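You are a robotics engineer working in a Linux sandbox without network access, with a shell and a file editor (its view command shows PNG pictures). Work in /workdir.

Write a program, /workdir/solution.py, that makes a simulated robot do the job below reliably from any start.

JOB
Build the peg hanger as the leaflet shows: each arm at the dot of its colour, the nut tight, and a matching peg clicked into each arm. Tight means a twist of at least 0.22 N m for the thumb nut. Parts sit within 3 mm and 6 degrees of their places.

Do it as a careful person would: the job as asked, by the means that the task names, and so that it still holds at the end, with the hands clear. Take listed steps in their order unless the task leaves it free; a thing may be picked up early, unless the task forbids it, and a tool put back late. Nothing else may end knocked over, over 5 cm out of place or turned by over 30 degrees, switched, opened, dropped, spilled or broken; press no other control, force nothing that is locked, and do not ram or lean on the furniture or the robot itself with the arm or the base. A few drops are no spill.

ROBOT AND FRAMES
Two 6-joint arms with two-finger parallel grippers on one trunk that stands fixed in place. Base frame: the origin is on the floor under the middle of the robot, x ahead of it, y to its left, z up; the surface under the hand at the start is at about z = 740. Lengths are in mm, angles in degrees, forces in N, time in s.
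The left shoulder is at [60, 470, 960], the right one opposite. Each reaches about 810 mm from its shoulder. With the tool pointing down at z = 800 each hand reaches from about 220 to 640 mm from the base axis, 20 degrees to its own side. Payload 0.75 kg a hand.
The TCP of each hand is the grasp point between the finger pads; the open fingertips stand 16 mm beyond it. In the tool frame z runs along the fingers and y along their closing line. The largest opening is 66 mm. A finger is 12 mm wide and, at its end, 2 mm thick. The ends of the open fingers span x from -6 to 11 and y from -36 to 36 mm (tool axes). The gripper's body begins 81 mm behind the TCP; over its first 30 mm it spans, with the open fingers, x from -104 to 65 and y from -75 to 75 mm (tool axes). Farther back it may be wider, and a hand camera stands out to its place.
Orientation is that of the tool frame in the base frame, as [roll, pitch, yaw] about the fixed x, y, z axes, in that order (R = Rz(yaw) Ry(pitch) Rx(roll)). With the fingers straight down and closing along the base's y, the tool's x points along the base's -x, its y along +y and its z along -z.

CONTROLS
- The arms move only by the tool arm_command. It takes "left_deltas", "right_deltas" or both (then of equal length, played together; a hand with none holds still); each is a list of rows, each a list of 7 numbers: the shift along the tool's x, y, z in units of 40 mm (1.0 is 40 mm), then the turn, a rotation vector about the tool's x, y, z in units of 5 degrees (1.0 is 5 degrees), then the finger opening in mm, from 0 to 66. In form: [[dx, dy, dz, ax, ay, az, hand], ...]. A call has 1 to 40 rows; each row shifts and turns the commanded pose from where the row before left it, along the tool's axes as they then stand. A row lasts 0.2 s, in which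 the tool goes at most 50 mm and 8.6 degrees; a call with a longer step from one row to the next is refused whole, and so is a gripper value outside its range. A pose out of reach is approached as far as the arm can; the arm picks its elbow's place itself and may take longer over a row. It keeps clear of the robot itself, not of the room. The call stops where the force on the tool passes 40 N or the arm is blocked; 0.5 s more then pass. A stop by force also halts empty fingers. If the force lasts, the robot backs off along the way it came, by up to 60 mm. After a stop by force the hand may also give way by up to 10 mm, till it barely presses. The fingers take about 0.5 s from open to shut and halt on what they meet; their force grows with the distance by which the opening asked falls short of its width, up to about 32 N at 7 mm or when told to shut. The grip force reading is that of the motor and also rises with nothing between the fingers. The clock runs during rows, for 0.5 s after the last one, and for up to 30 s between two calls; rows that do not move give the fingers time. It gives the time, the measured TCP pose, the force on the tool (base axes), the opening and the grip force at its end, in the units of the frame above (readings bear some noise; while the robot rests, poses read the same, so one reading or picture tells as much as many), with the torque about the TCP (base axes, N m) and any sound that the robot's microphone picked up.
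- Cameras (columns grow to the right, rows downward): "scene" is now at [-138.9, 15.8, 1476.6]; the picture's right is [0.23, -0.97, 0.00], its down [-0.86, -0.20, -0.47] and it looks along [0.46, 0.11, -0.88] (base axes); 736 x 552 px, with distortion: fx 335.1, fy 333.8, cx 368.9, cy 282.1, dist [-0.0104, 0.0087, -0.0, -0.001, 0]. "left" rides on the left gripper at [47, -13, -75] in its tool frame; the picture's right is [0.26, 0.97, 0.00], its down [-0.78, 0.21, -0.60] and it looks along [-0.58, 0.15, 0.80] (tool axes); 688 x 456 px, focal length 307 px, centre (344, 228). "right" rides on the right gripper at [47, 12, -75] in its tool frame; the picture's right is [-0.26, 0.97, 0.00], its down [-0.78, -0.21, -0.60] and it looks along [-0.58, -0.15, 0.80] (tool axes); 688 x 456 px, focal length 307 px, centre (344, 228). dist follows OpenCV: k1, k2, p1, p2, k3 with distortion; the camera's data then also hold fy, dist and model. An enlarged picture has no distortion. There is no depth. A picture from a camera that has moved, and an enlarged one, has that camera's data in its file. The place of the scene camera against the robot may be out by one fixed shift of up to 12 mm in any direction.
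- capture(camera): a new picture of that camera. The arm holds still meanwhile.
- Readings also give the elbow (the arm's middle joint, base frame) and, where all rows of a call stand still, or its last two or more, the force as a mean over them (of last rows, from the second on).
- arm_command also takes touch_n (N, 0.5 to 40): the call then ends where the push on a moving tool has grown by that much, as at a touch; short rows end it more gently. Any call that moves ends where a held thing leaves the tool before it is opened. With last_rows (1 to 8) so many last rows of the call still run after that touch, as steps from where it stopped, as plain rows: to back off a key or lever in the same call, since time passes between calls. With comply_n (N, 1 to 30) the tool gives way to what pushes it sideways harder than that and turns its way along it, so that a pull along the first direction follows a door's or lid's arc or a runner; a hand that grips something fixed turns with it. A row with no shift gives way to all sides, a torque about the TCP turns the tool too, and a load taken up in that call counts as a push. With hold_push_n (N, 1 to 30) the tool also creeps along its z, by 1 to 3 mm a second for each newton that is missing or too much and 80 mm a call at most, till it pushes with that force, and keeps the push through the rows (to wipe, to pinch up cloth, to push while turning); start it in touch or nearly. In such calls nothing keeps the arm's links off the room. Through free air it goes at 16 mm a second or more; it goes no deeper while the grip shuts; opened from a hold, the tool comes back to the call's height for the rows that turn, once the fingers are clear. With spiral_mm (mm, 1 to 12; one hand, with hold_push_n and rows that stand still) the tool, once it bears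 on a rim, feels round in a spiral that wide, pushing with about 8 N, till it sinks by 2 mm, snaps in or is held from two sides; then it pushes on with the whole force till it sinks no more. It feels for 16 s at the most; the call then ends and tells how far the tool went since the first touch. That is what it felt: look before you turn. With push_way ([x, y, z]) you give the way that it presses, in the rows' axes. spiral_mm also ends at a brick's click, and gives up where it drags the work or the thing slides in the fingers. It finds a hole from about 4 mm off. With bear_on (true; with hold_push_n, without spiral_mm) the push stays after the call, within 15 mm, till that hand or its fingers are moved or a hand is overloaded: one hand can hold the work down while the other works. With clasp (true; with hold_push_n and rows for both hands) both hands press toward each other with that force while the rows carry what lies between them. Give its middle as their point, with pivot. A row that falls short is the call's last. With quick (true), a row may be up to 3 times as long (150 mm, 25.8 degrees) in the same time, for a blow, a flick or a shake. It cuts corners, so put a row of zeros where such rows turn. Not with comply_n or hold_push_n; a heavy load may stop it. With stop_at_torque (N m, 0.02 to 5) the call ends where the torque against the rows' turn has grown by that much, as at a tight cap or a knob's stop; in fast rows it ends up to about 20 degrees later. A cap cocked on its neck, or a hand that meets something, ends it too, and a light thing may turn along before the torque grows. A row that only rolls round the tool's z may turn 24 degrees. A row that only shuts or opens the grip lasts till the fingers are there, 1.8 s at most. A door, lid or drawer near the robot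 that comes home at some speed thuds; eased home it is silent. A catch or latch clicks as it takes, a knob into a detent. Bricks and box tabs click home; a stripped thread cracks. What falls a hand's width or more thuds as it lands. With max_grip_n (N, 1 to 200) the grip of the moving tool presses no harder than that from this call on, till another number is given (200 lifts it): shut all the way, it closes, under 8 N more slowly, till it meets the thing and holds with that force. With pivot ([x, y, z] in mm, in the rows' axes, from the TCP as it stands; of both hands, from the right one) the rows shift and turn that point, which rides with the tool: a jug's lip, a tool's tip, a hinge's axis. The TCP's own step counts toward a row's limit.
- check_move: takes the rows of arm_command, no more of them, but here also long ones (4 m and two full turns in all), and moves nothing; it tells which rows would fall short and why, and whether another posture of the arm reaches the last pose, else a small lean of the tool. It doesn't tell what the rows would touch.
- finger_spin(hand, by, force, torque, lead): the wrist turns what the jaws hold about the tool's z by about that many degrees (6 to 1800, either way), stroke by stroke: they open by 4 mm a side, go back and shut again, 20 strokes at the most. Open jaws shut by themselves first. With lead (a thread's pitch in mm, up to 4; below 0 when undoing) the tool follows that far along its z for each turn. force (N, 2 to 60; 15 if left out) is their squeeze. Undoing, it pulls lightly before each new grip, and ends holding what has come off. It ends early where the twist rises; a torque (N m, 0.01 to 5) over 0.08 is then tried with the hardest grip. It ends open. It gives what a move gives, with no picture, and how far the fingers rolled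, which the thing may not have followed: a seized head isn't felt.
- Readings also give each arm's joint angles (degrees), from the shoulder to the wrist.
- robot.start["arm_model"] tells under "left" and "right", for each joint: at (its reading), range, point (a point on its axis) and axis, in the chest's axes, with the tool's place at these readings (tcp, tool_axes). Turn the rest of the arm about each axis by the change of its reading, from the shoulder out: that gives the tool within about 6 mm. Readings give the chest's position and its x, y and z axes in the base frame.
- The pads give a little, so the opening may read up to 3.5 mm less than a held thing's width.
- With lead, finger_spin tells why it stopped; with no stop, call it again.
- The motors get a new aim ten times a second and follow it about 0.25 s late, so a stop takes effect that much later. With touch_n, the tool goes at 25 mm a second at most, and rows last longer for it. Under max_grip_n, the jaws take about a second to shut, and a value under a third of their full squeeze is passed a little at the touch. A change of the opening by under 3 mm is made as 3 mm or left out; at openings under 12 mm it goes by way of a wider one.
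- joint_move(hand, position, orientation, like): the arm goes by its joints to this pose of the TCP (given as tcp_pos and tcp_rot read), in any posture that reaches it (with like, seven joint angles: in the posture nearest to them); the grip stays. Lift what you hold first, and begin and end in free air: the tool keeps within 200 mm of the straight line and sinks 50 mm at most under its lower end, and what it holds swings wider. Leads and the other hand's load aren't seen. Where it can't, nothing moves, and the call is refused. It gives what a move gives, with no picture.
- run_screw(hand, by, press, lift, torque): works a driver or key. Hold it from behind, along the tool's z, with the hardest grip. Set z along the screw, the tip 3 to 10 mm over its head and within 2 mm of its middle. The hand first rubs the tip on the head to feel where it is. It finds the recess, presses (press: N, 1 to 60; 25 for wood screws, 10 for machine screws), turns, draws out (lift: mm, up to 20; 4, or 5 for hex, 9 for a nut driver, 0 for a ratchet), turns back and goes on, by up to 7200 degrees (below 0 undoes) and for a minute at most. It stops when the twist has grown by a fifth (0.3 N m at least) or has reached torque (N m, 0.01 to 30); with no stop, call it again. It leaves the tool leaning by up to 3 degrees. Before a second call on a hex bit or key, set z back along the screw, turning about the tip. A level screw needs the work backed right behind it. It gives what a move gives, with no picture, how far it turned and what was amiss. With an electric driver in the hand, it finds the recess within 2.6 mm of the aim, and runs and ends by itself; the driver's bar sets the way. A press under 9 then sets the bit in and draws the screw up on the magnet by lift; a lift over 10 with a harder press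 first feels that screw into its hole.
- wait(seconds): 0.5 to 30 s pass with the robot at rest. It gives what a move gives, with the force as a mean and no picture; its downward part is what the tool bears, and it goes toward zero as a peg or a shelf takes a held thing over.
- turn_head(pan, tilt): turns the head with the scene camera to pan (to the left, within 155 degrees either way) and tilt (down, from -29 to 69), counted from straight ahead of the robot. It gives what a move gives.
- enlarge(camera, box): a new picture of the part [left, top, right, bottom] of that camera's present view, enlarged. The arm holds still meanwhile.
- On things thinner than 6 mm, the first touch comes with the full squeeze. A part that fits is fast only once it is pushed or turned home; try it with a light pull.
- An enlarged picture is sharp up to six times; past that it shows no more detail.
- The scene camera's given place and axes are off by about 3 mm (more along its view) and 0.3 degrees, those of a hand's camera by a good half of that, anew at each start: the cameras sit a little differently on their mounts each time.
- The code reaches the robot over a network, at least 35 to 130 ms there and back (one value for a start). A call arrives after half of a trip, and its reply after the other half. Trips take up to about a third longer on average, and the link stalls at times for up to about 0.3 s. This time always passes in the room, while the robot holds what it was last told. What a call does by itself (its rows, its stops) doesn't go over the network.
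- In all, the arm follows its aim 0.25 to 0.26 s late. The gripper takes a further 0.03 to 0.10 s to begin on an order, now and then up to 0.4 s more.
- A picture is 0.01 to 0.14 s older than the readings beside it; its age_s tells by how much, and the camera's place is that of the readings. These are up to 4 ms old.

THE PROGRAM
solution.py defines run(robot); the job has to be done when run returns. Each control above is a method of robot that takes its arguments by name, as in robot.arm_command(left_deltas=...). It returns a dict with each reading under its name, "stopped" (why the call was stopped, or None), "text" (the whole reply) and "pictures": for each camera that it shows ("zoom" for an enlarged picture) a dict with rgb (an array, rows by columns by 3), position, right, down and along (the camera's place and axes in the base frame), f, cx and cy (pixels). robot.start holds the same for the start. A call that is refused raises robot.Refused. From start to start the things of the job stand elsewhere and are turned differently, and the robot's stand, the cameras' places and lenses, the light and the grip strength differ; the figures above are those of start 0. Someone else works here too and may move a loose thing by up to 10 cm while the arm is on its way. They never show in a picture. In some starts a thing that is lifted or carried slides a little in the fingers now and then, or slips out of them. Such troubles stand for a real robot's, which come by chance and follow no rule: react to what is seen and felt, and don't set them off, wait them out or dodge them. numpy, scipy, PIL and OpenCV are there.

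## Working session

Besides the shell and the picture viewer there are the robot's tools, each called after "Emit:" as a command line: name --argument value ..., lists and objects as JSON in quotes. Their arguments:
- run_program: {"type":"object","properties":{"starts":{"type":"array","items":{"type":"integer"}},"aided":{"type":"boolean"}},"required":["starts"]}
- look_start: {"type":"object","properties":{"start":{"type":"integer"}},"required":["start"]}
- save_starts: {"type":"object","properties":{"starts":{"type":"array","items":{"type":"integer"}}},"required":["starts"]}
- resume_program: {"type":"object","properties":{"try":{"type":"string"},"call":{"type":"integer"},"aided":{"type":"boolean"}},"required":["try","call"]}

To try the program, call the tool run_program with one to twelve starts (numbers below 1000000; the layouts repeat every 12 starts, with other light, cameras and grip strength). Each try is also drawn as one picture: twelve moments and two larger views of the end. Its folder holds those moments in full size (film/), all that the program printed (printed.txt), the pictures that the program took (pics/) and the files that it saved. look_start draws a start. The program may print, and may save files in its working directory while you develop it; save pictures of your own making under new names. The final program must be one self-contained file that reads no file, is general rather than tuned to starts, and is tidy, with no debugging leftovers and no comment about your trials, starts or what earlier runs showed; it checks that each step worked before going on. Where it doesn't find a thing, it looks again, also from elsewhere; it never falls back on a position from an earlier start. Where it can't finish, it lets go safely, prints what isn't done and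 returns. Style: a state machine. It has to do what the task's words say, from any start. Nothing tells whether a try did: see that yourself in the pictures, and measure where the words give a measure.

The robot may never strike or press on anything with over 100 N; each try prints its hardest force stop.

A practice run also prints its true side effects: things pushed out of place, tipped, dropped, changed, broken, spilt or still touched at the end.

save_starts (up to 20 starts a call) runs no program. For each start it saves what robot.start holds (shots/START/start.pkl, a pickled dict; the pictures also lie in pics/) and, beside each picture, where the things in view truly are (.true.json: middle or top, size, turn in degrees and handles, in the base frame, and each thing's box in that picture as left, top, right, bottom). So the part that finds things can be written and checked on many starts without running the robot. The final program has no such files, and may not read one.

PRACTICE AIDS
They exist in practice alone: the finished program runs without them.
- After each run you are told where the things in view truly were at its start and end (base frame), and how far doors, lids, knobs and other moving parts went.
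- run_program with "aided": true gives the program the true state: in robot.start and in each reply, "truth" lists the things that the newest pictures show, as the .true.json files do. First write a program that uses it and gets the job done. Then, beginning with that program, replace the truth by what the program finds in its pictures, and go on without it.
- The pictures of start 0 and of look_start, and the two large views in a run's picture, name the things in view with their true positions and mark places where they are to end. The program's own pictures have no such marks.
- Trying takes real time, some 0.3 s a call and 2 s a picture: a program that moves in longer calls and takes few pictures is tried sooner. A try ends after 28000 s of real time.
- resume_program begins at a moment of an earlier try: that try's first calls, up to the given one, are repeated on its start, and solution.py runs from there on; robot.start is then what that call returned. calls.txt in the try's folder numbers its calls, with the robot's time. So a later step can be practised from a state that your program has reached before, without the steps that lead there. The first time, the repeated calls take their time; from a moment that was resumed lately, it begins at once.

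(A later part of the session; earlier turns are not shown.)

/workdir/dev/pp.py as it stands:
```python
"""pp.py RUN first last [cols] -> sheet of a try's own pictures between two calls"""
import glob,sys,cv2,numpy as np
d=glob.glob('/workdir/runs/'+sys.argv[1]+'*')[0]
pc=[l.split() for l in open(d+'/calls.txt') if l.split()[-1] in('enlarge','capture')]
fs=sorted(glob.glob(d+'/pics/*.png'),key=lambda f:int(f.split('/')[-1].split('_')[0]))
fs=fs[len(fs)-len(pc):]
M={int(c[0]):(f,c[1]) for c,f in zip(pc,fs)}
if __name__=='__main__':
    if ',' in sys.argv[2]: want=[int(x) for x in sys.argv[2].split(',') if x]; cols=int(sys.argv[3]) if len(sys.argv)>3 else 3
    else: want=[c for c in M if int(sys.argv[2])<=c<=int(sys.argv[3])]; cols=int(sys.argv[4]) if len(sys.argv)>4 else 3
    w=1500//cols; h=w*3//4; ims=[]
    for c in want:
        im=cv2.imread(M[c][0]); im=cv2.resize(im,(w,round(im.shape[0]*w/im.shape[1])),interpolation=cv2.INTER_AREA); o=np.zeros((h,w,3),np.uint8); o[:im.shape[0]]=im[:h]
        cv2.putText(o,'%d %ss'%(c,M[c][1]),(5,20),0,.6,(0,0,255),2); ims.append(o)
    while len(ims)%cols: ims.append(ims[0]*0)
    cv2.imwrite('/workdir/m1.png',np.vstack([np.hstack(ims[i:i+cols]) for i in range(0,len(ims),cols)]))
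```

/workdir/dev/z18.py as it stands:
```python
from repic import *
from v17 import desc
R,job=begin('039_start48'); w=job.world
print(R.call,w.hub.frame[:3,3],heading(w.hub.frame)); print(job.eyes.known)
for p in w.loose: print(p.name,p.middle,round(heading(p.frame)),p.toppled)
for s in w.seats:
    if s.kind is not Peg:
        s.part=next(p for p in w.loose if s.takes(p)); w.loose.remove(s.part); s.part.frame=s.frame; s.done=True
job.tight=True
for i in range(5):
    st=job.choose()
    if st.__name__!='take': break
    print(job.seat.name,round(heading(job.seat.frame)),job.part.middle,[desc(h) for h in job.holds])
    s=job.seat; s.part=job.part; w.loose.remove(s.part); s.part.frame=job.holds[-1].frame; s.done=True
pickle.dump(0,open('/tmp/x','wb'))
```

View /workdir/m1.png

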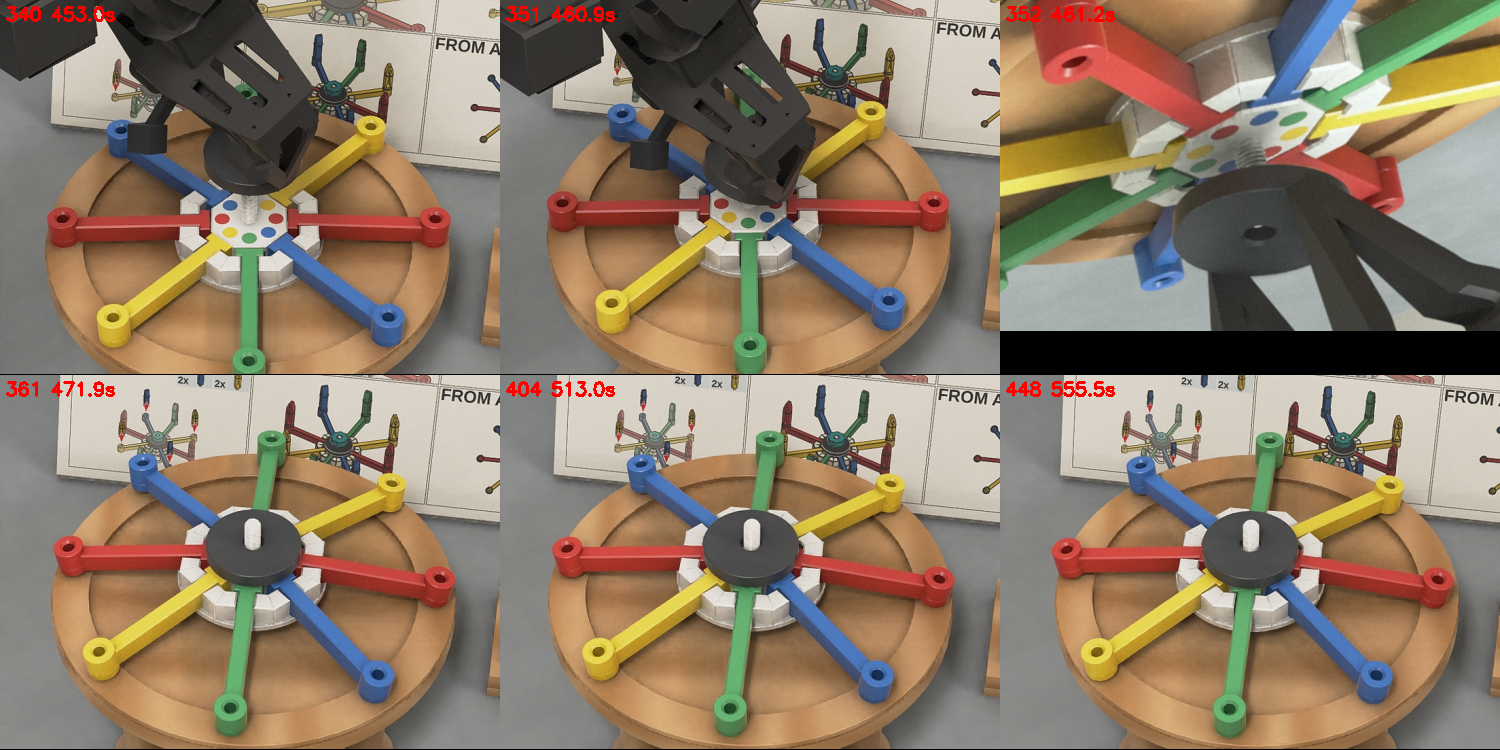

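```bash
cd /workdir && ls runs | tail -20; cat dev/lg.sh dev/sum.sh dev/mk.sh; cat dev/trace.py | head -80; for r in runs/036*; do echo $r; grep -n -A22 "STATE lower" $r/trace.txt | grep -B0 -A0 "" | head -0; done; grep -n "dark disc" runs/036*/trace.txt | head -20
```

```text
035_start27
035_start28
035_start29
035_start30
036_start31
036_start33
036_start35
036_start36
037_start37
037_start50
037_start56
037_start58
038_start39
038_start40
038_start41
038_start42
039_start43
039_start45
039_start48
039_start59
#!/bin/sh
# usage: lg.sh RUN first last [extra grep -v pattern]
awk -v a=$2 -v b=$3 '{ if (match($0,/^\[[0-9]+/)) n=substr($0,2,RLENGTH-1)+0; if (n>=a && n<=b) print }' /workdir/runs/$1*/trace.txt | grep -v -E "${4:-zzzz}" | sed -E 's/ +/ /g; s/ dq .*Fz/ Fz/; s/ bias .*//; s/\[ /[/g' | cut -c1-170
#!/bin/sh
# usage: sum.sh RUN -> one line per part and every setback
for d in /workdir/runs/$1*; do echo "## $d"; grep -E "DROP|== (take|screw|tighten|search|finish)|inspected|Setback|feel|Not done|built|Traceback|Error|No .* is in sight|Could not|real time" $d/trace.txt | sed -E 's/ +/ /g; s/\[ /[/g; s/ turn .*//; s/inspected True [a-z]+ [a-z]+/ ->/; s/feel .*/feel/' | awk '{ if ($0 ~ / -> |feel/) { sub(/^\[[^]]*\]/,""); printf "%s", $0 } else printf "\n%s", $0 } END {print ""}' | sed -E 's/== take //; s/ az/ /g' | cut -c1-190; done
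#!/bin/sh
# usage: mk.sh [extra files in dev/]  -> development solution.py with the recorder
cd /workdir; (cat src/[0-9]*.py; for f in "$@"; do cat dev/$f; done; cat dev/rec.py) > solution.py; python3 -m py_compile solution.py

# ---- development tracing and snapshots
import io as _io, base64 as _b64, zlib as _zlib, pickle as _pickle, os as _os
VERBOSE = 1
def _wrap(cls, name, after):
    old = getattr(cls, name)
    def new(self, *a, **k):
        before = self.angles.copy() if cls is Hand else None
        out = old(self, *a, **k); after(self, out, before, *a, **k); return out
    new.__name__ = name; setattr(cls, name, new)
def _nudged(H, out, before, goal, point, touching=False):
    if VERBOSE: note('   nudge' + '!' * touching, -H.miss(goal, point), 'dq', H.angles - before, 'way', H.way.round().astype(int), 'bias', H.bias, 'Fz', H.force[2], H.reply.get('heard') or '')
_wrap(Hand, 'nudge', _nudged)
_wrap(Hand, 'follow', lambda H, out, b, path, rest=0: VERBOSE and note('   follow', len(path), -H.miss(H.links.forward(path[-1]), PINCH), 'bias', H.bias))
_wrap(Hand, 'press', lambda H, out, b, goal, point, force: note('   press', force, -H.miss(goal, point), 'dQ', H.angles - b, 'B', H.bias, H.force, H.width, H.reply.get('heard') or '', 'SHORT' * ('out of reach' in H.reply['text'])))
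_wrap(Hand, 'move', lambda H, out, b, aims, *a, **k: len(aims) == 1 and H.width > 30 and H.opening == 0 and H.load is None and note('   turn', H.width, H.moment[2], H.reply.get('heard') or ''))
_wrap(Hand, 'feel', lambda H, out, b, force: note('   feel', H.miss(H.links.forward(b), H.tip) * -1, str(H.reply['stopped'])[30:90], _sound(H)))
def _sound(H): return H.reply.get('heard') or ''
_wrap(Hand, 'set_fingers', lambda H, out, b, opening, **k: note('   fingers', opening, H.width, H.miss(H.links.forward(b), PINCH) * -1, H.reply.get('heard') or '', H.moment[2]))
_fit_shape = fit_shape
QUIET = [0]
_realign = World.realign
def realign(self):
    QUIET[0] = 1; before = [s.frame for s in self.seats if s.kind is Peg]; _realign(self); QUIET[0] = 0
    note('   realigned', np.array([norm((s.frame - b)[:2, 3]) for s, b in zip([s for s in self.seats if s.kind is Peg], before)]), 'sway', np.array([s.sway @ s.base.frame[:3, 1] for s in sorted([s for s in self.seats if s.kind is Peg], key=lambda s: round(heading(s.base.local)) % 360)]), 'hub', self.hub.frame[:2, 3], heading(self.hub.frame))
World.realign = realign
def fit_shape(sights, shape, start, spread, reaches=(3.0, 1.5, 0.8, 0.5)):
    f = _fit_shape(sights, shape, start, spread, reaches)
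    if len(reaches) > 3 and not QUIET[0]:
        note('   fit', '+'.join(v.camera[0] for v, _ in sights), shape.colour or 'hub', len(shape.corners), f.share, f.count, twist(inverse(start) @ f.frame), *(['sd', np.sqrt(np.diag(f.covariance))] if f.count and VERBOSE > 1 else []))
        for v, bl in sights:
            pts = [px for _, px, *_r in visible_outlines(v, shape, f.frame, bl)]
            LOG.append(dict(kind='fit', call=v.call, at=len(REC.calls) - 1, cam=v.frame, colour=shape.colour, n=len(shape.corners), prior=start, frame=f.frame, share=f.share, pixels=np.vstack(pts + [np.zeros((0, 2))]).astype(np.float32)))
    return f
_view = Eyes.view
def _viewed(self, camera, picture):
    v = _view(self, camera, picture); v.call = len(REC.calls) - 1; return v
Eyes.view = _viewed
def _located(W, out, b, hand, seat):
    F = inverse(seat.frame) @ hand.load.frame
    note('   located tip', apply(F, hand.load.tip) - hand.load.tip, 'turn', unrot(F[:3, :3]), *(['sway', seat.sway @ seat.base.frame[:3, 1]] if seat.kind is Peg else []))
_wrap(World, 'locate', _located)
_wrap(World, 'inspect', lambda W, out, b, seat: note('   inspected', out, seat.name, 'gap', seat.gap(seat.part), 'off', seat.offset(seat.part), 'turn', unrot((inverse(seat.frame) @ seat.part.frame)[:3, :3])))
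def _desc(h):
    T = h.tool; q = h.hand.links.solve(T)
    return '%s(%d,%d az%d t%d%s b%d)' % (h.hand.side[0].upper(), h.grip.point[0], h.grip.point[2], bearing(T[:3, 2]), angle_between(T[:3, 2], -UP), '^' if T[2, 0] > 0.01 else '', q[2] - 11.2) + (" skew%d" % norm(unrot(h.approach.frame[:3, :3] @ h.grip.frame[:3, :3].T)) if h.approach is not h.grip else "")
_KINDS = (Arm, Peg, Disc, Nut)
class _P(_pickle.Pickler):
    def persistent_id(s, o):
        if o is REC: return ('robot',)
        if o is REC.Refused: return ('refused',)
        if isinstance(o, type) and globals().get(o.__name__) is o and o.__module__ == __name__: return ('cls', o.__name__)
        if isinstance(o, Gripper): return ('gripper', 'right' if o.palm.solids[0].corners[:, 1].mean() > 0 else 'left')
        if isinstance(o, Grip):
            for k in _KINDS:
                for i, g in enumerate(k.grips):
                    if g is o: return ('grip', k.__name__, i)
        if isinstance(o, Shape):
            for (k, c), sh in Part.shapes.items():
                if sh is o: return ('shape', k.__name__, c)
        if isinstance(o, np.ndarray) and o.size > 100000: return ('none',)
class _U(_pickle.Unpickler):
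    def persistent_load(s, p):
        g = globals()
        if p[0] == 'robot': return REC
        if p[0] == 'refused': return REC.Refused
        if p[0] == 'cls': return g[p[1]]
        if p[0] == 'gripper': return Gripper(p[1])
        if p[0] == 'grip': return g[p[1]].grips[p[2]]
        if p[0] == 'shape': return g[p[1]](p[2]).shape
def snapshot(job):
    b = _io.BytesIO(); _P(b).dump(job); return _zlib.compress(b.getvalue())
def restore(data):
    return _U(_io.BytesIO(_zlib.decompress(data))).load()
STOP = lambda job, name: False
def _state(name):
    old = getattr(Job, name)
    def new(self):
        if type(REC).__name__ == 'Recorder':
            LOG.append(dict(kind='state', name=name, call=len(REC.calls) - 1, data=snapshot(self)))
runs/036_start31
runs/036_start33
runs/036_start35
runs/036_start36
runs/036_start31/trace.txt:438:[330 419s 897r] == take dark disc 0 L(0,5 az-62 t23 b73) L(0,5 az-52 t24 b34)
runs/036_start31/trace.txt:477:[357 454s 961r]    inspected True dark disc gap -0.45 off 0.98 turn [ 0.14 -0.36  5.94]
runs/036_start33/trace.txt:516:[405 543s 1025r] == take dark disc 0 L(0,6 az-44 t39 b47) L(0,6 az-44 t40 b42)
runs/036_start33/trace.txt:557:[431 572s 1075r]    inspected True dark disc gap -0.04 off 1.26 turn [ 0.38 -0.61  0.24]
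runs/036_start35/trace.txt:441:[336 498s 1025r] == take dark disc 1 R(0,6 az13 t39 b115) R(0,6 az23 t40 b36)
runs/036_start35/trace.txt:485:[365 531s 1079r]    inspected True dark disc gap -0.05 off 0.67 turn [ 0.36 -0.52  9.3 ]
runs/036_start36/trace.txt:409:[300 351s 795r] == take dark disc 0 R(0,3 az175 t0 b110) R(0,3 az55 t0 b74) L(0,5 az-65 t24 b68) L(0,5 az-45 t24 b51)
runs/036_start36/trace.txt:423:[312 370s 815r] == take dark disc 0 L(0,5 az-65 t24 b68) L(0,5 az-45 t24 b51)
runs/036_start36/trace.txt:467:[344 409s 899r]    inspected True dark disc gap -0.22 off 0.3 turn [ 0.29 -0.55  0.35]
```

```bash
cd /workdir && cat runs/039_start43/printed.txt; ls runs/039_start43 runs/039_start43/film; tail -30 runs/039_start43/calls.txt; cat dev/mkres.py
```

```text
Setback: the red arm is not where it was
Setback: the dark disc is not home
Setback: the dark disc is not where it was
Setback: the dark disc is not home
Setback: the dark disc is not where it was
Setback: the dark disc is not home
Setback: the dark disc sits too askew in the right hand
No dark disc is in sight and within reach.
No dark disc is in sight and within reach.
Not done: dark disc (step 4), teal nut (step 5), green peg (step 6), red peg (step 6), red peg (step 6), green peg (step 6), yellow peg (step 7), blue peg (step 7), blue peg (step 7), yellow peg (step 7), tightening the nut (step 5)
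runs/039_start43:
calls.txt
film
film.png
pics
printed.txt
solution.py

runs/039_start43/film:
00_0s.png
01_20s.png
02_59s.png
03_87s.png
04_110s.png
05_141s.png
06_208s.png
07_259s.png
08_321s.png
09_403s.png
10_557s.png
11_628s.png
479 589.7 s arm_command
480 590.6 s joint_move
481 590.8 s enlarge
482 591.1 s enlarge
483 592.2 s arm_command
484 593.7 s arm_command
485 597.4 s arm_command
486 598.3 s joint_move
487 598.4 s enlarge
488 598.7 s enlarge
489 602.2 s arm_command
490 602.4 s capture
491 605.1 s arm_command
492 605.2 s capture
493 607.4 s arm_command
494 607.5 s capture
495 610.0 s arm_command
496 610.2 s capture
497 613.0 s arm_command
498 616.2 s arm_command
499 616.4 s capture
500 619.1 s arm_command
501 619.3 s capture
502 621.4 s arm_command
503 621.5 s capture
504 624.4 s arm_command
505 624.5 s capture
506 627.3 s arm_command
507 627.5 s enlarge
508 627.7 s enlarge
# usage: mkres.py RUN CALL [state override] [extra dev files...] -> solution.py that resumes from the snapshot at that call
import sys,glob,pickle,base64,subprocess
run,call=sys.argv[1],int(sys.argv[2]); state=sys.argv[3] if len(sys.argv)>3 else '-'
d=glob.glob('/workdir/runs/'+run+'*')[0]
L=[l for l in pickle.load(open(d+'/log.pkl','rb')) if l['kind']=='state' and l['call']==call]
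l=([x for x in L if x['name']==state] or L)[0]
open('/workdir/dev/_res.py','w').write('''
def run(robot):
    job = restore(_b64.b64decode(%r))
    for h in job.hands.values(): h.read(robot.start)
    globals().get('PATCH', lambda job: 0)(job)
    job.run(getattr(job, %r))
''' % (base64.b64encode(l['data']).decode(), l['name'] if state=='-' else state))
subprocess.run(['/workdir/dev/mk.sh','trace.py',*sys.argv[4:],'_res.py'])
n=len(pickle.load(open(d+'/calls.pkl','rb')))-1
last=int(open(d+'/calls.txt').read().strip().split('\n')[-1].split()[0].strip(':.'))
print(d.split('/')[-1],'resume with call',call+last-n,l['name'])
```

```bash
cd /workdir && for r in runs/03[3-6]*; do echo "## $r"; awk '/== take dark disc/{f=1} f&&/== (insert|lower)/{g=1} g{print} /inspected .* dark disc/{if(g)exit}' $r/trace.txt | grep -v " fit " | sed -E 's/ +/ /g; s/ dq .*Fz/ Fz/; s/ bias .*//; s/\[ /[/g' | grep -E "nudge!|located|==|fingers|feel|follow" | tail -14 | cut -c1-130; done 2>/dev/null | head -170
```

```text
## runs/033_start3
## runs/033_start4
## runs/033_start5
## runs/033_start6
## runs/034_start10
## runs/034_start3
## runs/034_start4
## runs/034_start5
## runs/034_start6
## runs/034_start7
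## runs/034_start8
## runs/034_start9
## runs/035_start27
[412 512s 1745r] located tip [0.13 -1.81 43.24] turn [-0.46 -0.4 0.14]
[413 514s 1751r] follow 2 [-0.13 -0.2 1.18 0.05 -0.17 -0.08]
[416 514s 1759r] located tip [-0.78 -0.78 29.22] turn [-0.24 0.05 0.05]
[420 518s 1778r] nudge! [0.43 1.16 2.83 0.26 -0.09 -0.15] Fz 3.4 
[421 519s 1785r] nudge! [1.22 0.41 1.36 0.06 -0.58 0.16] Fz 3.8 
[423 519s 1790r] located tip [1.15 -0.02 22.34] turn [0.04 -0.47 0.11]
[423 519s 1790r] == lower
[424 520s 1795r] nudge! [1.2 0.57 2.27 0.01 -0.35 0.02] Fz 3.3 
[425 521s 1799r] nudge! [1.02 0.53 2.97 0.02 -0.33 -0.06] Fz 4.7 
[426 522s 1802r] nudge! [1.16 0.51 2.74 0.03 -0.33 -0.04] Fz 3.3 
[426 522s 1802r] == let_go
[427 523s 1807r] fingers 66.0 65.9 [-0.09 -0.01 -0.39 -0.02 -0.05 0.01] 0.02
[428 526s 1813r] follow 14 [2.69 1.17 -5.4 -0.5 0.68 0.21]
[429 527s 1815r] == check
## runs/035_start28
[347 388s 1285r] == insert
[348 391s 1293r] follow 14 [0.06 -0.6 -1.21 -0.11 0.1 0.09]
[350 391s 1296r] located tip [-0.01 -1.57 42.82] turn [-0.03 0.04 7.53]
[351 393s 1302r] follow 2 [-1.36 0.15 -1.99 0.1 0.08 0.02]
[354 393s 1310r] located tip [-0.8 0.89 31.97] turn [-0.03 0.02 7.54]
[358 397s 1330r] nudge! [0.16 -3.21 5. -0.78 0.02 -0.46] Fz 2.8 
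[359 398s 1337r] nudge! [0.65 -3.93 6.78 -1.02 -0.13 -0.42] Fz 7.3 
[360 405s 1419r] feel [-2.39 3.87 -26.77 -0.81 -0.94 0.59] it sank and bears again, or is held from two sides; the comm 
[360 405s 1419r] == lower
[360 405s 1419r] == let_go
[361 406s 1426r] fingers 66.0 65.8 [0.36 0.76 -0.34 0.27 -0.17 -0.03] -0.01
[363 408s 1434r] follow 4 [0.32 0.26 -0.02 -0.07 -0.16 0.2 ]
[364 411s 1445r] follow 11 [1.82 -0.15 -8.57 0.37 0.53 -0.28]
[365 412s 1446r] == check
## runs/035_start29
[332 414s 1518r] follow 16 [-0.77 -0.75 0.63 0.27 -0.02 -0.1 ]
[334 414s 1521r] located tip [0.12 -0.63 44.68] turn [0.65 0.08 7.23]
[335 416s 1525r] follow 2 [-1.01 -0.62 0.27 0.07 0.11 -0.28]
[338 417s 1531r] located tip [0.47 0.19 33.13] turn [-0.28 0.04 8.05]
[342 421s 1548r] nudge! [0.53 0.12 1.05 -0.05 -0.02 -0. ] Fz 3.5 
[344 421s 1552r] located tip [0.5 -0.08 24.22] turn [-0.17 -0.08 7.35]
[344 421s 1552r] == lower
[345 422s 1554r] nudge! [0.06 -0.43 0.69 -0.21 0.3 -0.09] Fz 2.7 
[346 423s 1560r] nudge! [0.47 -0.76 0.9 -0. 0. -0.22] Fz 3.0 
[347 424s 1568r] nudge! [0.46 -0.79 2.3 -0.12 -0.01 -0.27] Fz 5.7 
[347 424s 1568r] == let_go
[348 425s 1572r] fingers 66.0 65.7 [-0.09 -0.41 -0.28 -0.16 -0.05 -0.04] -0.09
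[349 428s 1577r] follow 13 [0.92 -1. -2.72 0.68 0.57 0.02]
[350 429s 1579r] == check
## runs/035_start30
[336 419s 1367r] == insert
[337 424s 1384r] follow 20 [-0.78 -1.67 0.68 -0.19 0.36 -0.03]
[339 424s 1387r] located tip [0.7 -1.29 45.67] turn [-0.42 0.26 7.51]
[340 426s 1393r] follow 2 [0.01 -1.52 0.4 -0.43 0.22 -0.01]
[343 426s 1401r] located tip [-0.31 0.58 33.61] turn [0.39 0.01 7.65]
[345 428s 1412r] nudge! [0.22 -0.65 0.43 0.07 -0.12 -0.11] Fz 3.5 
[347 428s 1417r] located tip [0.46 -0.68 22.87] turn [-0.22 0.28 7.46]
[347 428s 1417r] == lower
[348 430s 1428r] nudge! [-0.2 -0.96 -0.69 -0.18 0.28 -0.01] Fz 3.0 
[349 431s 1433r] nudge! [0.04 -0.72 -1.3 -0.21 0.32 -0.05] Fz 2.2 
[349 431s 1433r] == let_go
[350 432s 1438r] fingers 66.0 66.1 [0.8 -0.7 0.3 -0.19 -0.3 -0.11] 0.02
[351 436s 1452r] follow 17 [-0.29 0.37 -2.93 -0.67 0.54 0.02]
[352 437s 1455r] == check
## runs/036_start31
[336 429s 908r] == insert
[337 432s 915r] follow 14 [-1.41 -0.49 1.59 0.04 -0.36 -0.18]
[339 432s 917r] located tip [-0.32 -0.98 45.97] turn [0.14 -0.45 7.61]
[340 434s 919r] follow 2 [-0.33 -0.23 0.69 -0.12 0.05 0.04]
[343 435s 923r] located tip [0.37 0.78 32.14] turn [0.1 0.07 6.79]
[347 439s 928r] nudge! [1.1 -0.43 2.2 0.52 0.53 0.12] Fz -0.6 
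[348 440s 931r] nudge! [0.75 -0.88 4.16 0.56 0.49 -0.17] Fz 1.7 
[349 447s 951r] feel [-0.86 -0.5 -25.77 -0.17 0.61 -0.27] it sank and bears again, or is held from two sides; the comm 
[349 447s 951r] == lower
[349 447s 951r] == let_go
[350 448s 953r] fingers 66.0 65.9 [-0.74 -0.58 0.13 -0.2 0.18 -0.03] 0.02
[352 450s 955r] follow 4 [-0.08 0.05 4.79 -0.33 -0.29 -0.1 ]
[353 453s 958r] follow 11 [1.63 -0.6 -3.71 0.77 0.56 -0.23]
[354 454s 958r] == check
## runs/036_start33
[412 558s 1041r] follow 15 [-2.41 0.27 -0.43 0.13 0.25 -0.05]
[414 558s 1043r] located tip [-2.06 -0.18 43.2 ] turn [0.3 0.52 -0.21]
[415 559s 1046r] follow 2 [-1.88 0.5 0.42 0.18 0.33 -0.13]
[418 560s 1050r] located tip [0.68 0.07 32.02] turn [-0.03 -0.17 0.51]
[420 563s 1053r] nudge! [0.83 0.74 1.2 0.1 -0.1 -0.04] Fz 4.3 
[422 563s 1055r] located tip [0.6 0.58 24.29] turn [0.03 -0.11 0.21]
[422 563s 1055r] == lower
[423 564s 1059r] nudge! [0.45 0.95 1.69 0.01 -0.14 0.24] Fz 3.1 
[424 565s 1061r] nudge! [0.04 -0.04 1.1 0.08 -0.07 -0.14] Fz 3.1 
[425 566s 1063r] nudge! [0.22 -0.59 1.88 0.02 -0.11 -0.15] Fz 4.2 
[425 566s 1064r] == let_go
[426 568s 1068r] fingers 66.0 65.9 [-0.99 0.27 -1.34 0.16 0.24 -0.07] -0.01
[427 572s 1071r] follow 16 [2.75 -0.16 -4.75 0.61 0.64 -0.19]
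[428 572s 1072r] == check
## runs/036_start35
[345 514s 1047r] located tip [0. 1.71 45.79] turn [0.01 0.29 7.54]
[346 516s 1050r] follow 2 [-1.51 0.16 -3.07 -0.15 0.33 0.29]
[349 517s 1054r] located tip [0.87 -1.01 33.86] turn [0.04 -0.32 7.58]
[353 521s 1060r] nudge! [0.19 -0.43 -0.59 0.8 -0.86 0.75] Fz -1.3 
[355 521s 1062r] located tip [0.07 -0.45 21.68] turn [0.36 -0.28 8.55]
[355 521s 1062r] == lower
[356 523s 1065r] nudge! [0.21 0.75 3.87 1.28 -1.07 0.99] Fz 0.0 
[357 524s 1067r] nudge! [-0.36 0.91 4.07 1.33 -1.49 0.8 ] Fz 3.8 
[358 525s 1069r] nudge! [-1.15 0.32 2.78 0.28 -0.6 0.28] Fz 1.1 
[359 526s 1070r] nudge! [-0.24 -0.74 2.36 0.17 -0.41 0.1 ] Fz 1.1 
[359 526s 1070r] == let_go
[360 526s 1072r] fingers 66.0 66.0 [0.41 -0.08 0.03 0.04 -0.01 -0.02] 0.0
[361 530s 1075r] follow 17 [-0.18 -1.08 -4.05 -0.68 0.58 0.03]
[362 531s 1076r] == check
## runs/036_start36
[329 389s 848r] nudge! [1.46 -0.51 3.14 -0.17 -0.09 -0.01] Fz 8.3 
[330 390s 851r] nudge! [1.61 -0.78 4.93 -0.2 -0.22 0.19] Fz 8.6 
[331 398s 875r] feel [-0.78 0.32 -23.4 0.04 -0.3 0.02] it sank and bears again, or is held from two sides; the comm 
[331 398s 875r] == lower
[332 399s 878r] nudge! [1. -0.79 4.42 -0.45 -0.36 0.19] Fz 2.7 
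[333 400s 880r] nudge! [1.04 -0.63 4.44 -0.38 -0.3 0.15] Fz 0.4 
[334 400s 883r] nudge! [1.1 -0.72 4.44 -0.21 -0.45 -0.06] Fz 2.1 
[335 401s 885r] nudge! [1.12 -0.8 4.47 -0.47 -0.24 -0.19] Fz 2.2 
[336 402s 887r] nudge! [1.12 -0.79 4.37 -0.47 -0.23 -0.19] Fz 3.9 
[336 402s 887r] == let_go
[337 403s 890r] fingers 66.0 66.1 [0.26 -0.25 0.3 -0.14 -0.1 -0.03] 0.04
[339 406s 892r] follow 4 [0.62 0.29 5.69 -0.31 -0.48 -0.06]
[340 408s 895r] follow 10 [0.45 2.08 -1.27 0.75 0.59 -0.14]
[341 409s 896r] == check
```

```bash
cd /workdir && python3 dev/pp.py 039_start43 345,352,362,363,386,395,405,406,439,449,450,487 4
```

```text
(no output)
```

View /workdir/m1.png

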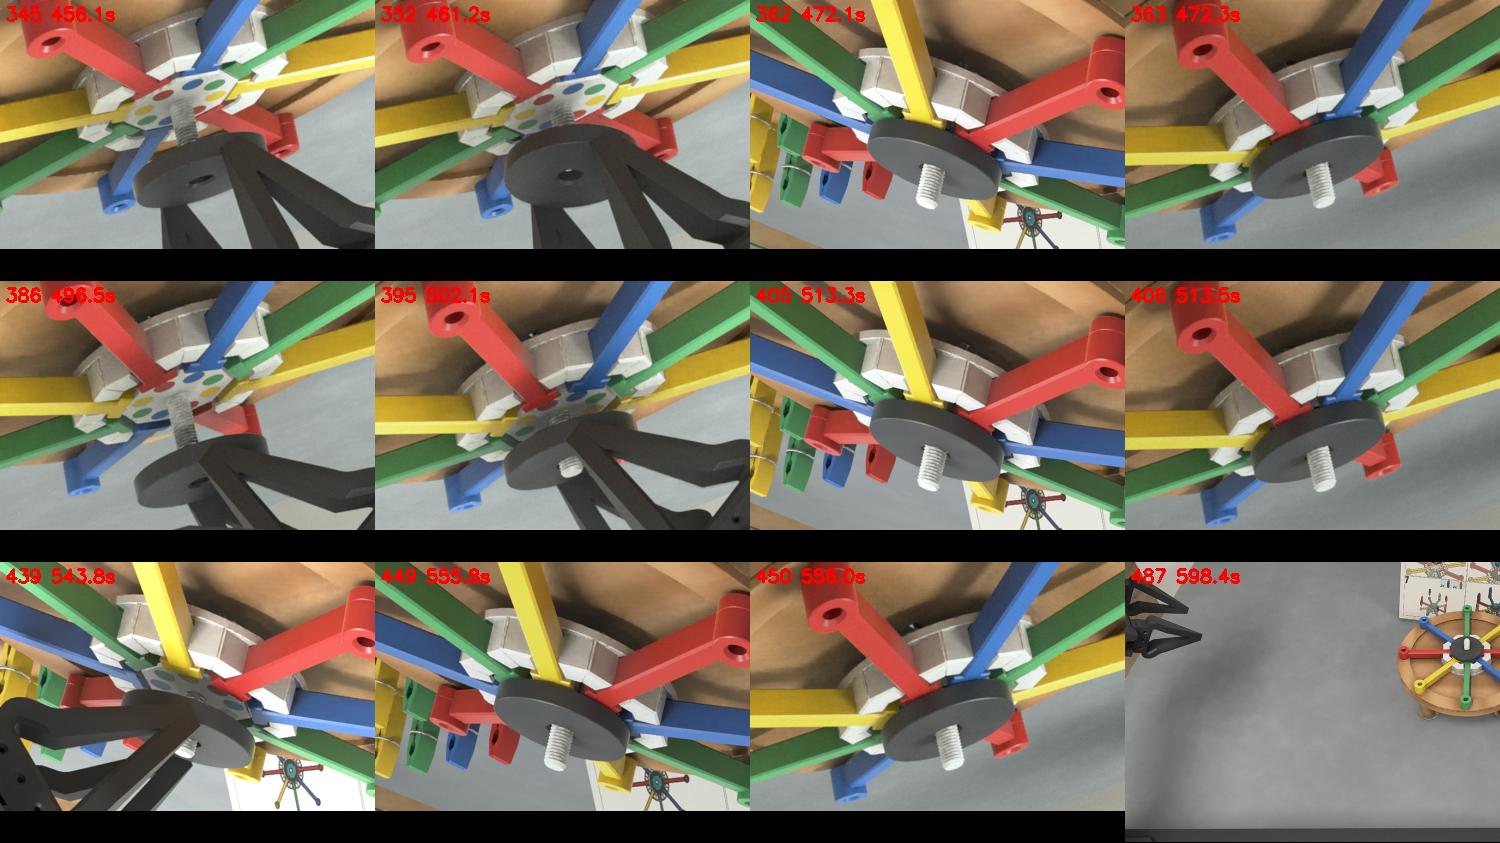

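```bash
cd /workdir && cat runs/039_start48/printed.txt; tail -75 runs/039_start48/calls.txt | awk '{printf "%s:%s ", $1, substr($4,1,3)} END {print ""}'; cat dev/dry.py; cd dev; time python3 z18.py 2>&1 | tail -32
```

```text
No red peg is in sight and within reach.
No red peg is in sight and within reach.
Not done: red peg (step 6), yellow peg (step 7), blue peg (step 7), blue peg (step 7), yellow peg (step 7)
528:arm 529:enl 530:enl 531:enl 532:arm 533:arm 534:arm 535:arm 536:arm 537:joi 538:enl 539:enl 540:enl 541:enl 542:arm 543:enl 544:arm 545:arm 546:arm 547:arm 548:arm 549:arm 550:arm 551:enl 552:enl 553:enl 554:arm 555:arm 556:enl 557:enl 558:enl 559:arm 560:arm 561:arm 562:arm 563:arm 564:arm 565:arm 566:arm 567:arm 568:arm 569:enl 570:enl 571:enl 572:arm 573:enl 574:enl 575:enl 576:arm 577:arm 578:joi 579:enl 580:enl 581:enl 582:enl 583:arm 584:cap 585:arm 586:cap 587:arm 588:cap 589:arm 590:cap 591:arm 592:arm 593:cap 594:arm 595:cap 596:arm 597:cap 598:arm 599:cap 600:arm 601:enl 602:enl 
"""kinematic dry run: python3 dry.py LAYOUTS(comma) SEEDS(a-b) [move]"""
import time
from common import *
from v17 import layout, desc
class Fake:
    class Refused(Exception): pass
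    def __init__(s,start): s.start=start; s.n=0; s.rows=0; s.hits=[]; s.far=0
    def reply(s,heard=''):
        r=dict(stopped=None,text='',heard=heard)
        for side,H in s.job.hands.items():
            q=s.q[side]; F=H.model.forward(q)
            r[side+'_joint angles']=np.insert(q,2,0); r[side+'_tcp_pos']=F[:3,3]; r[side+'_tcp_rot']=Rotation.from_matrix(F[:3,:3]).as_euler('xyz',degrees=True)
            r[side+'_grip_width']=s.w[side]; r[side+'_ft_force']=[0,0,0]; r[side+'_moment']=[0,0,0.6*(s.state=='tighten')]
        s.n+=1; return r
    def settle(s,side):
        H=s.job.hands[side]; a=H.model.solve(s.aim[side]); q=s.q[side]
        if np.isnan(a).any(): s.far+=1; return
        for _ in range(2): q=np.clip(s.q[side],a-H.links.lag(q,1),a-H.links.lag(q,-1))
        s.q[side]=q
        if s.state in('click','insert','lower') and H.load:
            gap=s.job.seat.gap(type('P',(),dict(frame=H.links.forward(q)@H.hold,tip=H.load.tip)))-s.job.rest
            if gap<0 and s.job.seat.offset(H.load)<8: s.q[side]=H.links.solve(s.job.at_height(s.job.rest))
        if s.state=='let_go' and H.load: s.q[side]=H.angles
    def check(s,side):
        H=s.job.hands[side]; F=H.links.forward(s.q[side]); w=s.job.world
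        pts=apply(F,H.gripper.cloud(s.w[side])); n=len(pts)
        if H.load and s.state not in('insert','lower','click','let_go','straighten'): pts=np.vstack([pts,apply(F@H.hold,H.load.points)])
        if pts[:,2].min()>900 and s.state!='hand_over' : near=[]
        else: near=[t for t in [w.PLATFORM,w.hub,w.stand,w.leaflet,w.rack]+w.parts if t and t is not s.job.part and t is not H.load and not(s.state in('screw','tighten') and t is w.nut.part)]
        for t in near:
            c=t.corners; m=((pts>c.min(0))&(pts<c.max(0))).all(1)
            if m.any():
                if t is w.rack and H.load: m[n:]=False
                d=t.shape.distance(apply(inverse(t.frame),pts[m])).min() if m.any() else 1
                if d<-0.5: s.hits.append((s.state,s.job.part and s.job.part.name,side,getattr(t,'name',None) or [k for k in('PLATFORM','hub','stand','leaflet','rack') if getattr(w,k) is t][0],round(float(d),1)))
        O=s.job.hands['left' if side=='right' else 'right']
        if norm(O.frame[:3,3]-F[:3,3])<420 and s.state!='hand_over':
            for sh,f in O.bodies:
                d=sh.distance(apply(inverse(f),pts[::3])).min()
                if d<15: s.hits.append((s.state,s.job.part and s.job.part.name,side,'other hand',round(float(d),1)))
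    def arm_command(s,**kw):
        side='left' if 'left_deltas' in kw else 'right'
        for r in kw[side+'_deltas']:
            s.aim[side]=s.aim[side]@untwist(np.r_[np.array(r[:3])*40,np.array(r[3:6])*5]); s.settle(side); s.rows+=1
            H=s.job.hands[side]
            s.w[side]=r[6] if r[6]>0 else (s.w[side] if H.load else 36 if s.state=='tighten' else s.job.holds[0 if s.state=='take' else 2].grip.width-1)
            if s.state not in('click','lower'): s.check(side)
        return s.reply('snap' if s.state=='click' else '')
    def joint_move(s,hand,position,orientation,like):
        s.aim[hand]=pose(Rotation.from_euler('xyz',orientation,degrees=True).as_matrix(),position); s.settle(hand); return s.reply()
def dry(k,seed,move):
    rng=np.random.default_rng(seed)
    hands,hub,cols,fix,found=layout(k+12); R=Fake(hands['left'].robot.start)
    job=R.job=Job(R); R.q={x:h.parking.copy() for x,h in job.hands.items()}; R.w={x:66 for x in R.q}; R.aim={}; R.state='start'
    for h in job.hands.values(): h.anchor(h.parking)
    off=rng.normal(0,3,3)*[1,1,0]*(seed>0)
    w=job.world=World(job.eyes,job.hands,shifted(hub.frame,off),cols,fix[3]); w.loose=found
    for p in found: p.frame=shifted(p.frame,off+rng.normal(0,1,3)*[1,1,0]*(seed>0))
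    w.line_up([p for p in found if isinstance(p,Peg)])
    w.survey=w.look_closely=w.locate=w.realign=w.discover=lambda *a: None; job.eyes.capture=lambda *a:None
    def inspect(seat): seat.part.frame=raised(upright(heading(seat.part.frame) if seat.kind is not Arm else heading(seat.frame),seat.frame[:3,3]),9.4*(seat.kind is Nut and R.state=='check')); return True
    w.inspect=inspect
    if move:
        for p in found:
            if not isinstance(p,Peg) and rng.random()<move:
                for _ in range(50):
                    F=shifted(p.frame,rot_z(rng.uniform(0,360))@[rng.uniform(40,100),0,0]); pts=apply(F,p.points)
                    if w.room(p).height(pts,2).max()<TABLE+15 and pts[:,0].min()>230: p.frame=F; break
    state=job.choose; out=[]; costs=[]
    if move: w.seats=w.seats[:10]; job.tight=True
    while state:
        R.state=state.__name__
        if R.state=='take' and job.holds[0].approach is not job.holds[0].grip: out.append('skew '+job.part.name+' '+desc(job.holds[0]))
        if R.state=='review' and not job.reviewed:
            for t in [t for t in w.seats if t.kind is Peg][::3]:
                t.host.frame=t.host.frame@pose(None,Arm.NECK)@upright(4,(0,0,0))@pose(None,-Arm.NECK); t.part.frame=upright(heading(t.part.frame),t.frame[:3,3])
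        if R.state=='straighten' and job.reviewed: out.append('straighten %s %s %s'%(job.part.name,job.seat.sway.round(1),desc(job.holds[0])))
        if R.state=='search': out.append('SEARCH '+job.seat.name+' '+str([(p.middle[:2].round().tolist(),round(heading(p.frame))) for p in w.loose if job.seat.takes(p)]))
        try: state=state()
        except Setback as e:
            out.append('SETBACK %s %s: %s'%(R.state,job.part.name,e)); job.setbacks+=1; job.failed+=[h.key for h in job.holds[:2]]
            state=job.recover if job.setbacks<4 else job.finish
    hits={}
    for h in R.hits: hits[h[:4]]=min(hits.get(h[:4],99),h[4])
    print('layout',k,'seed',seed,'done',sum(s.done for s in w.seats),'calls',R.n,'rows',R.rows,'far',R.far)
    for o in out: print('    ',o)
    for h,d in hits.items(): print('     HIT',h,d)
    return job
if __name__=='__main__':
    import io,contextlib
    a,b=map(int,sys.argv[2].split('-'))
    for k in map(int,sys.argv[1].split(',')):
        for seed in range(a,b+1):
            t=time.time(); buf=io.StringIO()
            with contextlib.redirect_stdout(buf): dry(k,seed,float(sys.argv[3]) if len(sys.argv)>3 else 0)
            print('\n'.join(x for x in buf.getvalue().split('\n') if x.startswith(('layout','    '))),flush=True)
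31 [524.35  54.87 832.99] 0.556068256014764
[[-0.93  0.1   0.06  1.01  0.1  -0.34]
 [-0.21 -0.04  0.05  2.23 -3.24 -1.07]
 [ 1.88  0.93  1.42 -2.35 -1.65 -0.34]
 [-5.61 -2.13  3.19  0.02 -0.2  -0.29]
 [ 0.06 -0.47 -0.52 -0.06 -0.03 -0.02]
 [-0.6   1.55  2.01 -0.03 -0.07 -0.05]
 [-0.22 -0.12 -0.01  0.04  0.03 -0.01]]
yellow arm [446.51 186.24 749.3 ] 180 False
green arm [438.98 450.   749.3 ] 150 False
blue arm [461.35 319.83 749.3 ] -3 False
red arm [484.1  241.91 749.3 ] 18 False
blue arm [605.65 358.16 749.3 ] -8 False
red arm [620.76 303.48 749.3 ] 5 False
yellow arm [602.45 489.13 749.3 ] 95 False
green arm [658.36 198.98 749.3 ] -72 False
dark disc [ 320.22 -249.33  744.5 ] 0 False
teal nut [ 492.97 -364.94  748.9 ] 5 False
green peg [571.72 -94.01 785.5 ] 98 False
yellow peg [ 579.25 -142.08  785.5 ] 98 False
red peg [ 584.22 -189.18  785.5 ] 98 False
blue peg [ 591.31 -237.3   785.5 ] 98 False
red peg [626.62 -86.18 785.5 ] 98 False
blue peg [ 633.63 -134.07  785.5 ] 98 False
green peg [ 639.83 -181.47  785.5 ] 98 False
yellow peg [ 647.51 -229.69  785.5 ] 98 False
green peg 1 [ 639.83 -181.47  785.5 ] ['R(0,41 az7 t38 b57 w29 c0.6)', 'R(0,41 az59 t38 b73 w41 c0.1)', 'L(0,20 az-120 t69 b63 w77 c1.3)', 'L(0,20 az-59 t69 b55 w30 c4.2)']
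red peg -89 [ 584.22 -189.18  785.5 ] ['R(0,20 az7 t29 b68 w30 c0.5)', 'R(0,20 az0 t29 b47 w56 c1.2)']
red peg 91 [626.62 -86.18 785.5 ] ['R(0,41 az7 t38 b36 w42 c2.4)', 'R(0,41 az59 t38 b73 w41 c0.1)', 'L(0,20 az-120 t69 b63 w77 c1.3)', 'L(0,20 az0 t69 b97 w49 c1.9)']
green peg -179 [571.72 -94.01 785.5 ] ['R(0,50 az98 t54 b35 w68 c3.4)', 'R(0,50 az0 t54 b46 w64 c1.7)']
yellow peg -44 [ 647.51 -229.69  785.5 ] ['R(0,41 az7 t45 b71 w15 c2.7)', 'R(0,41 az45 t45 b43 w29 c1.1)']
real	0m4.875s
user	0m4.801s
sys	0m0.263s
```

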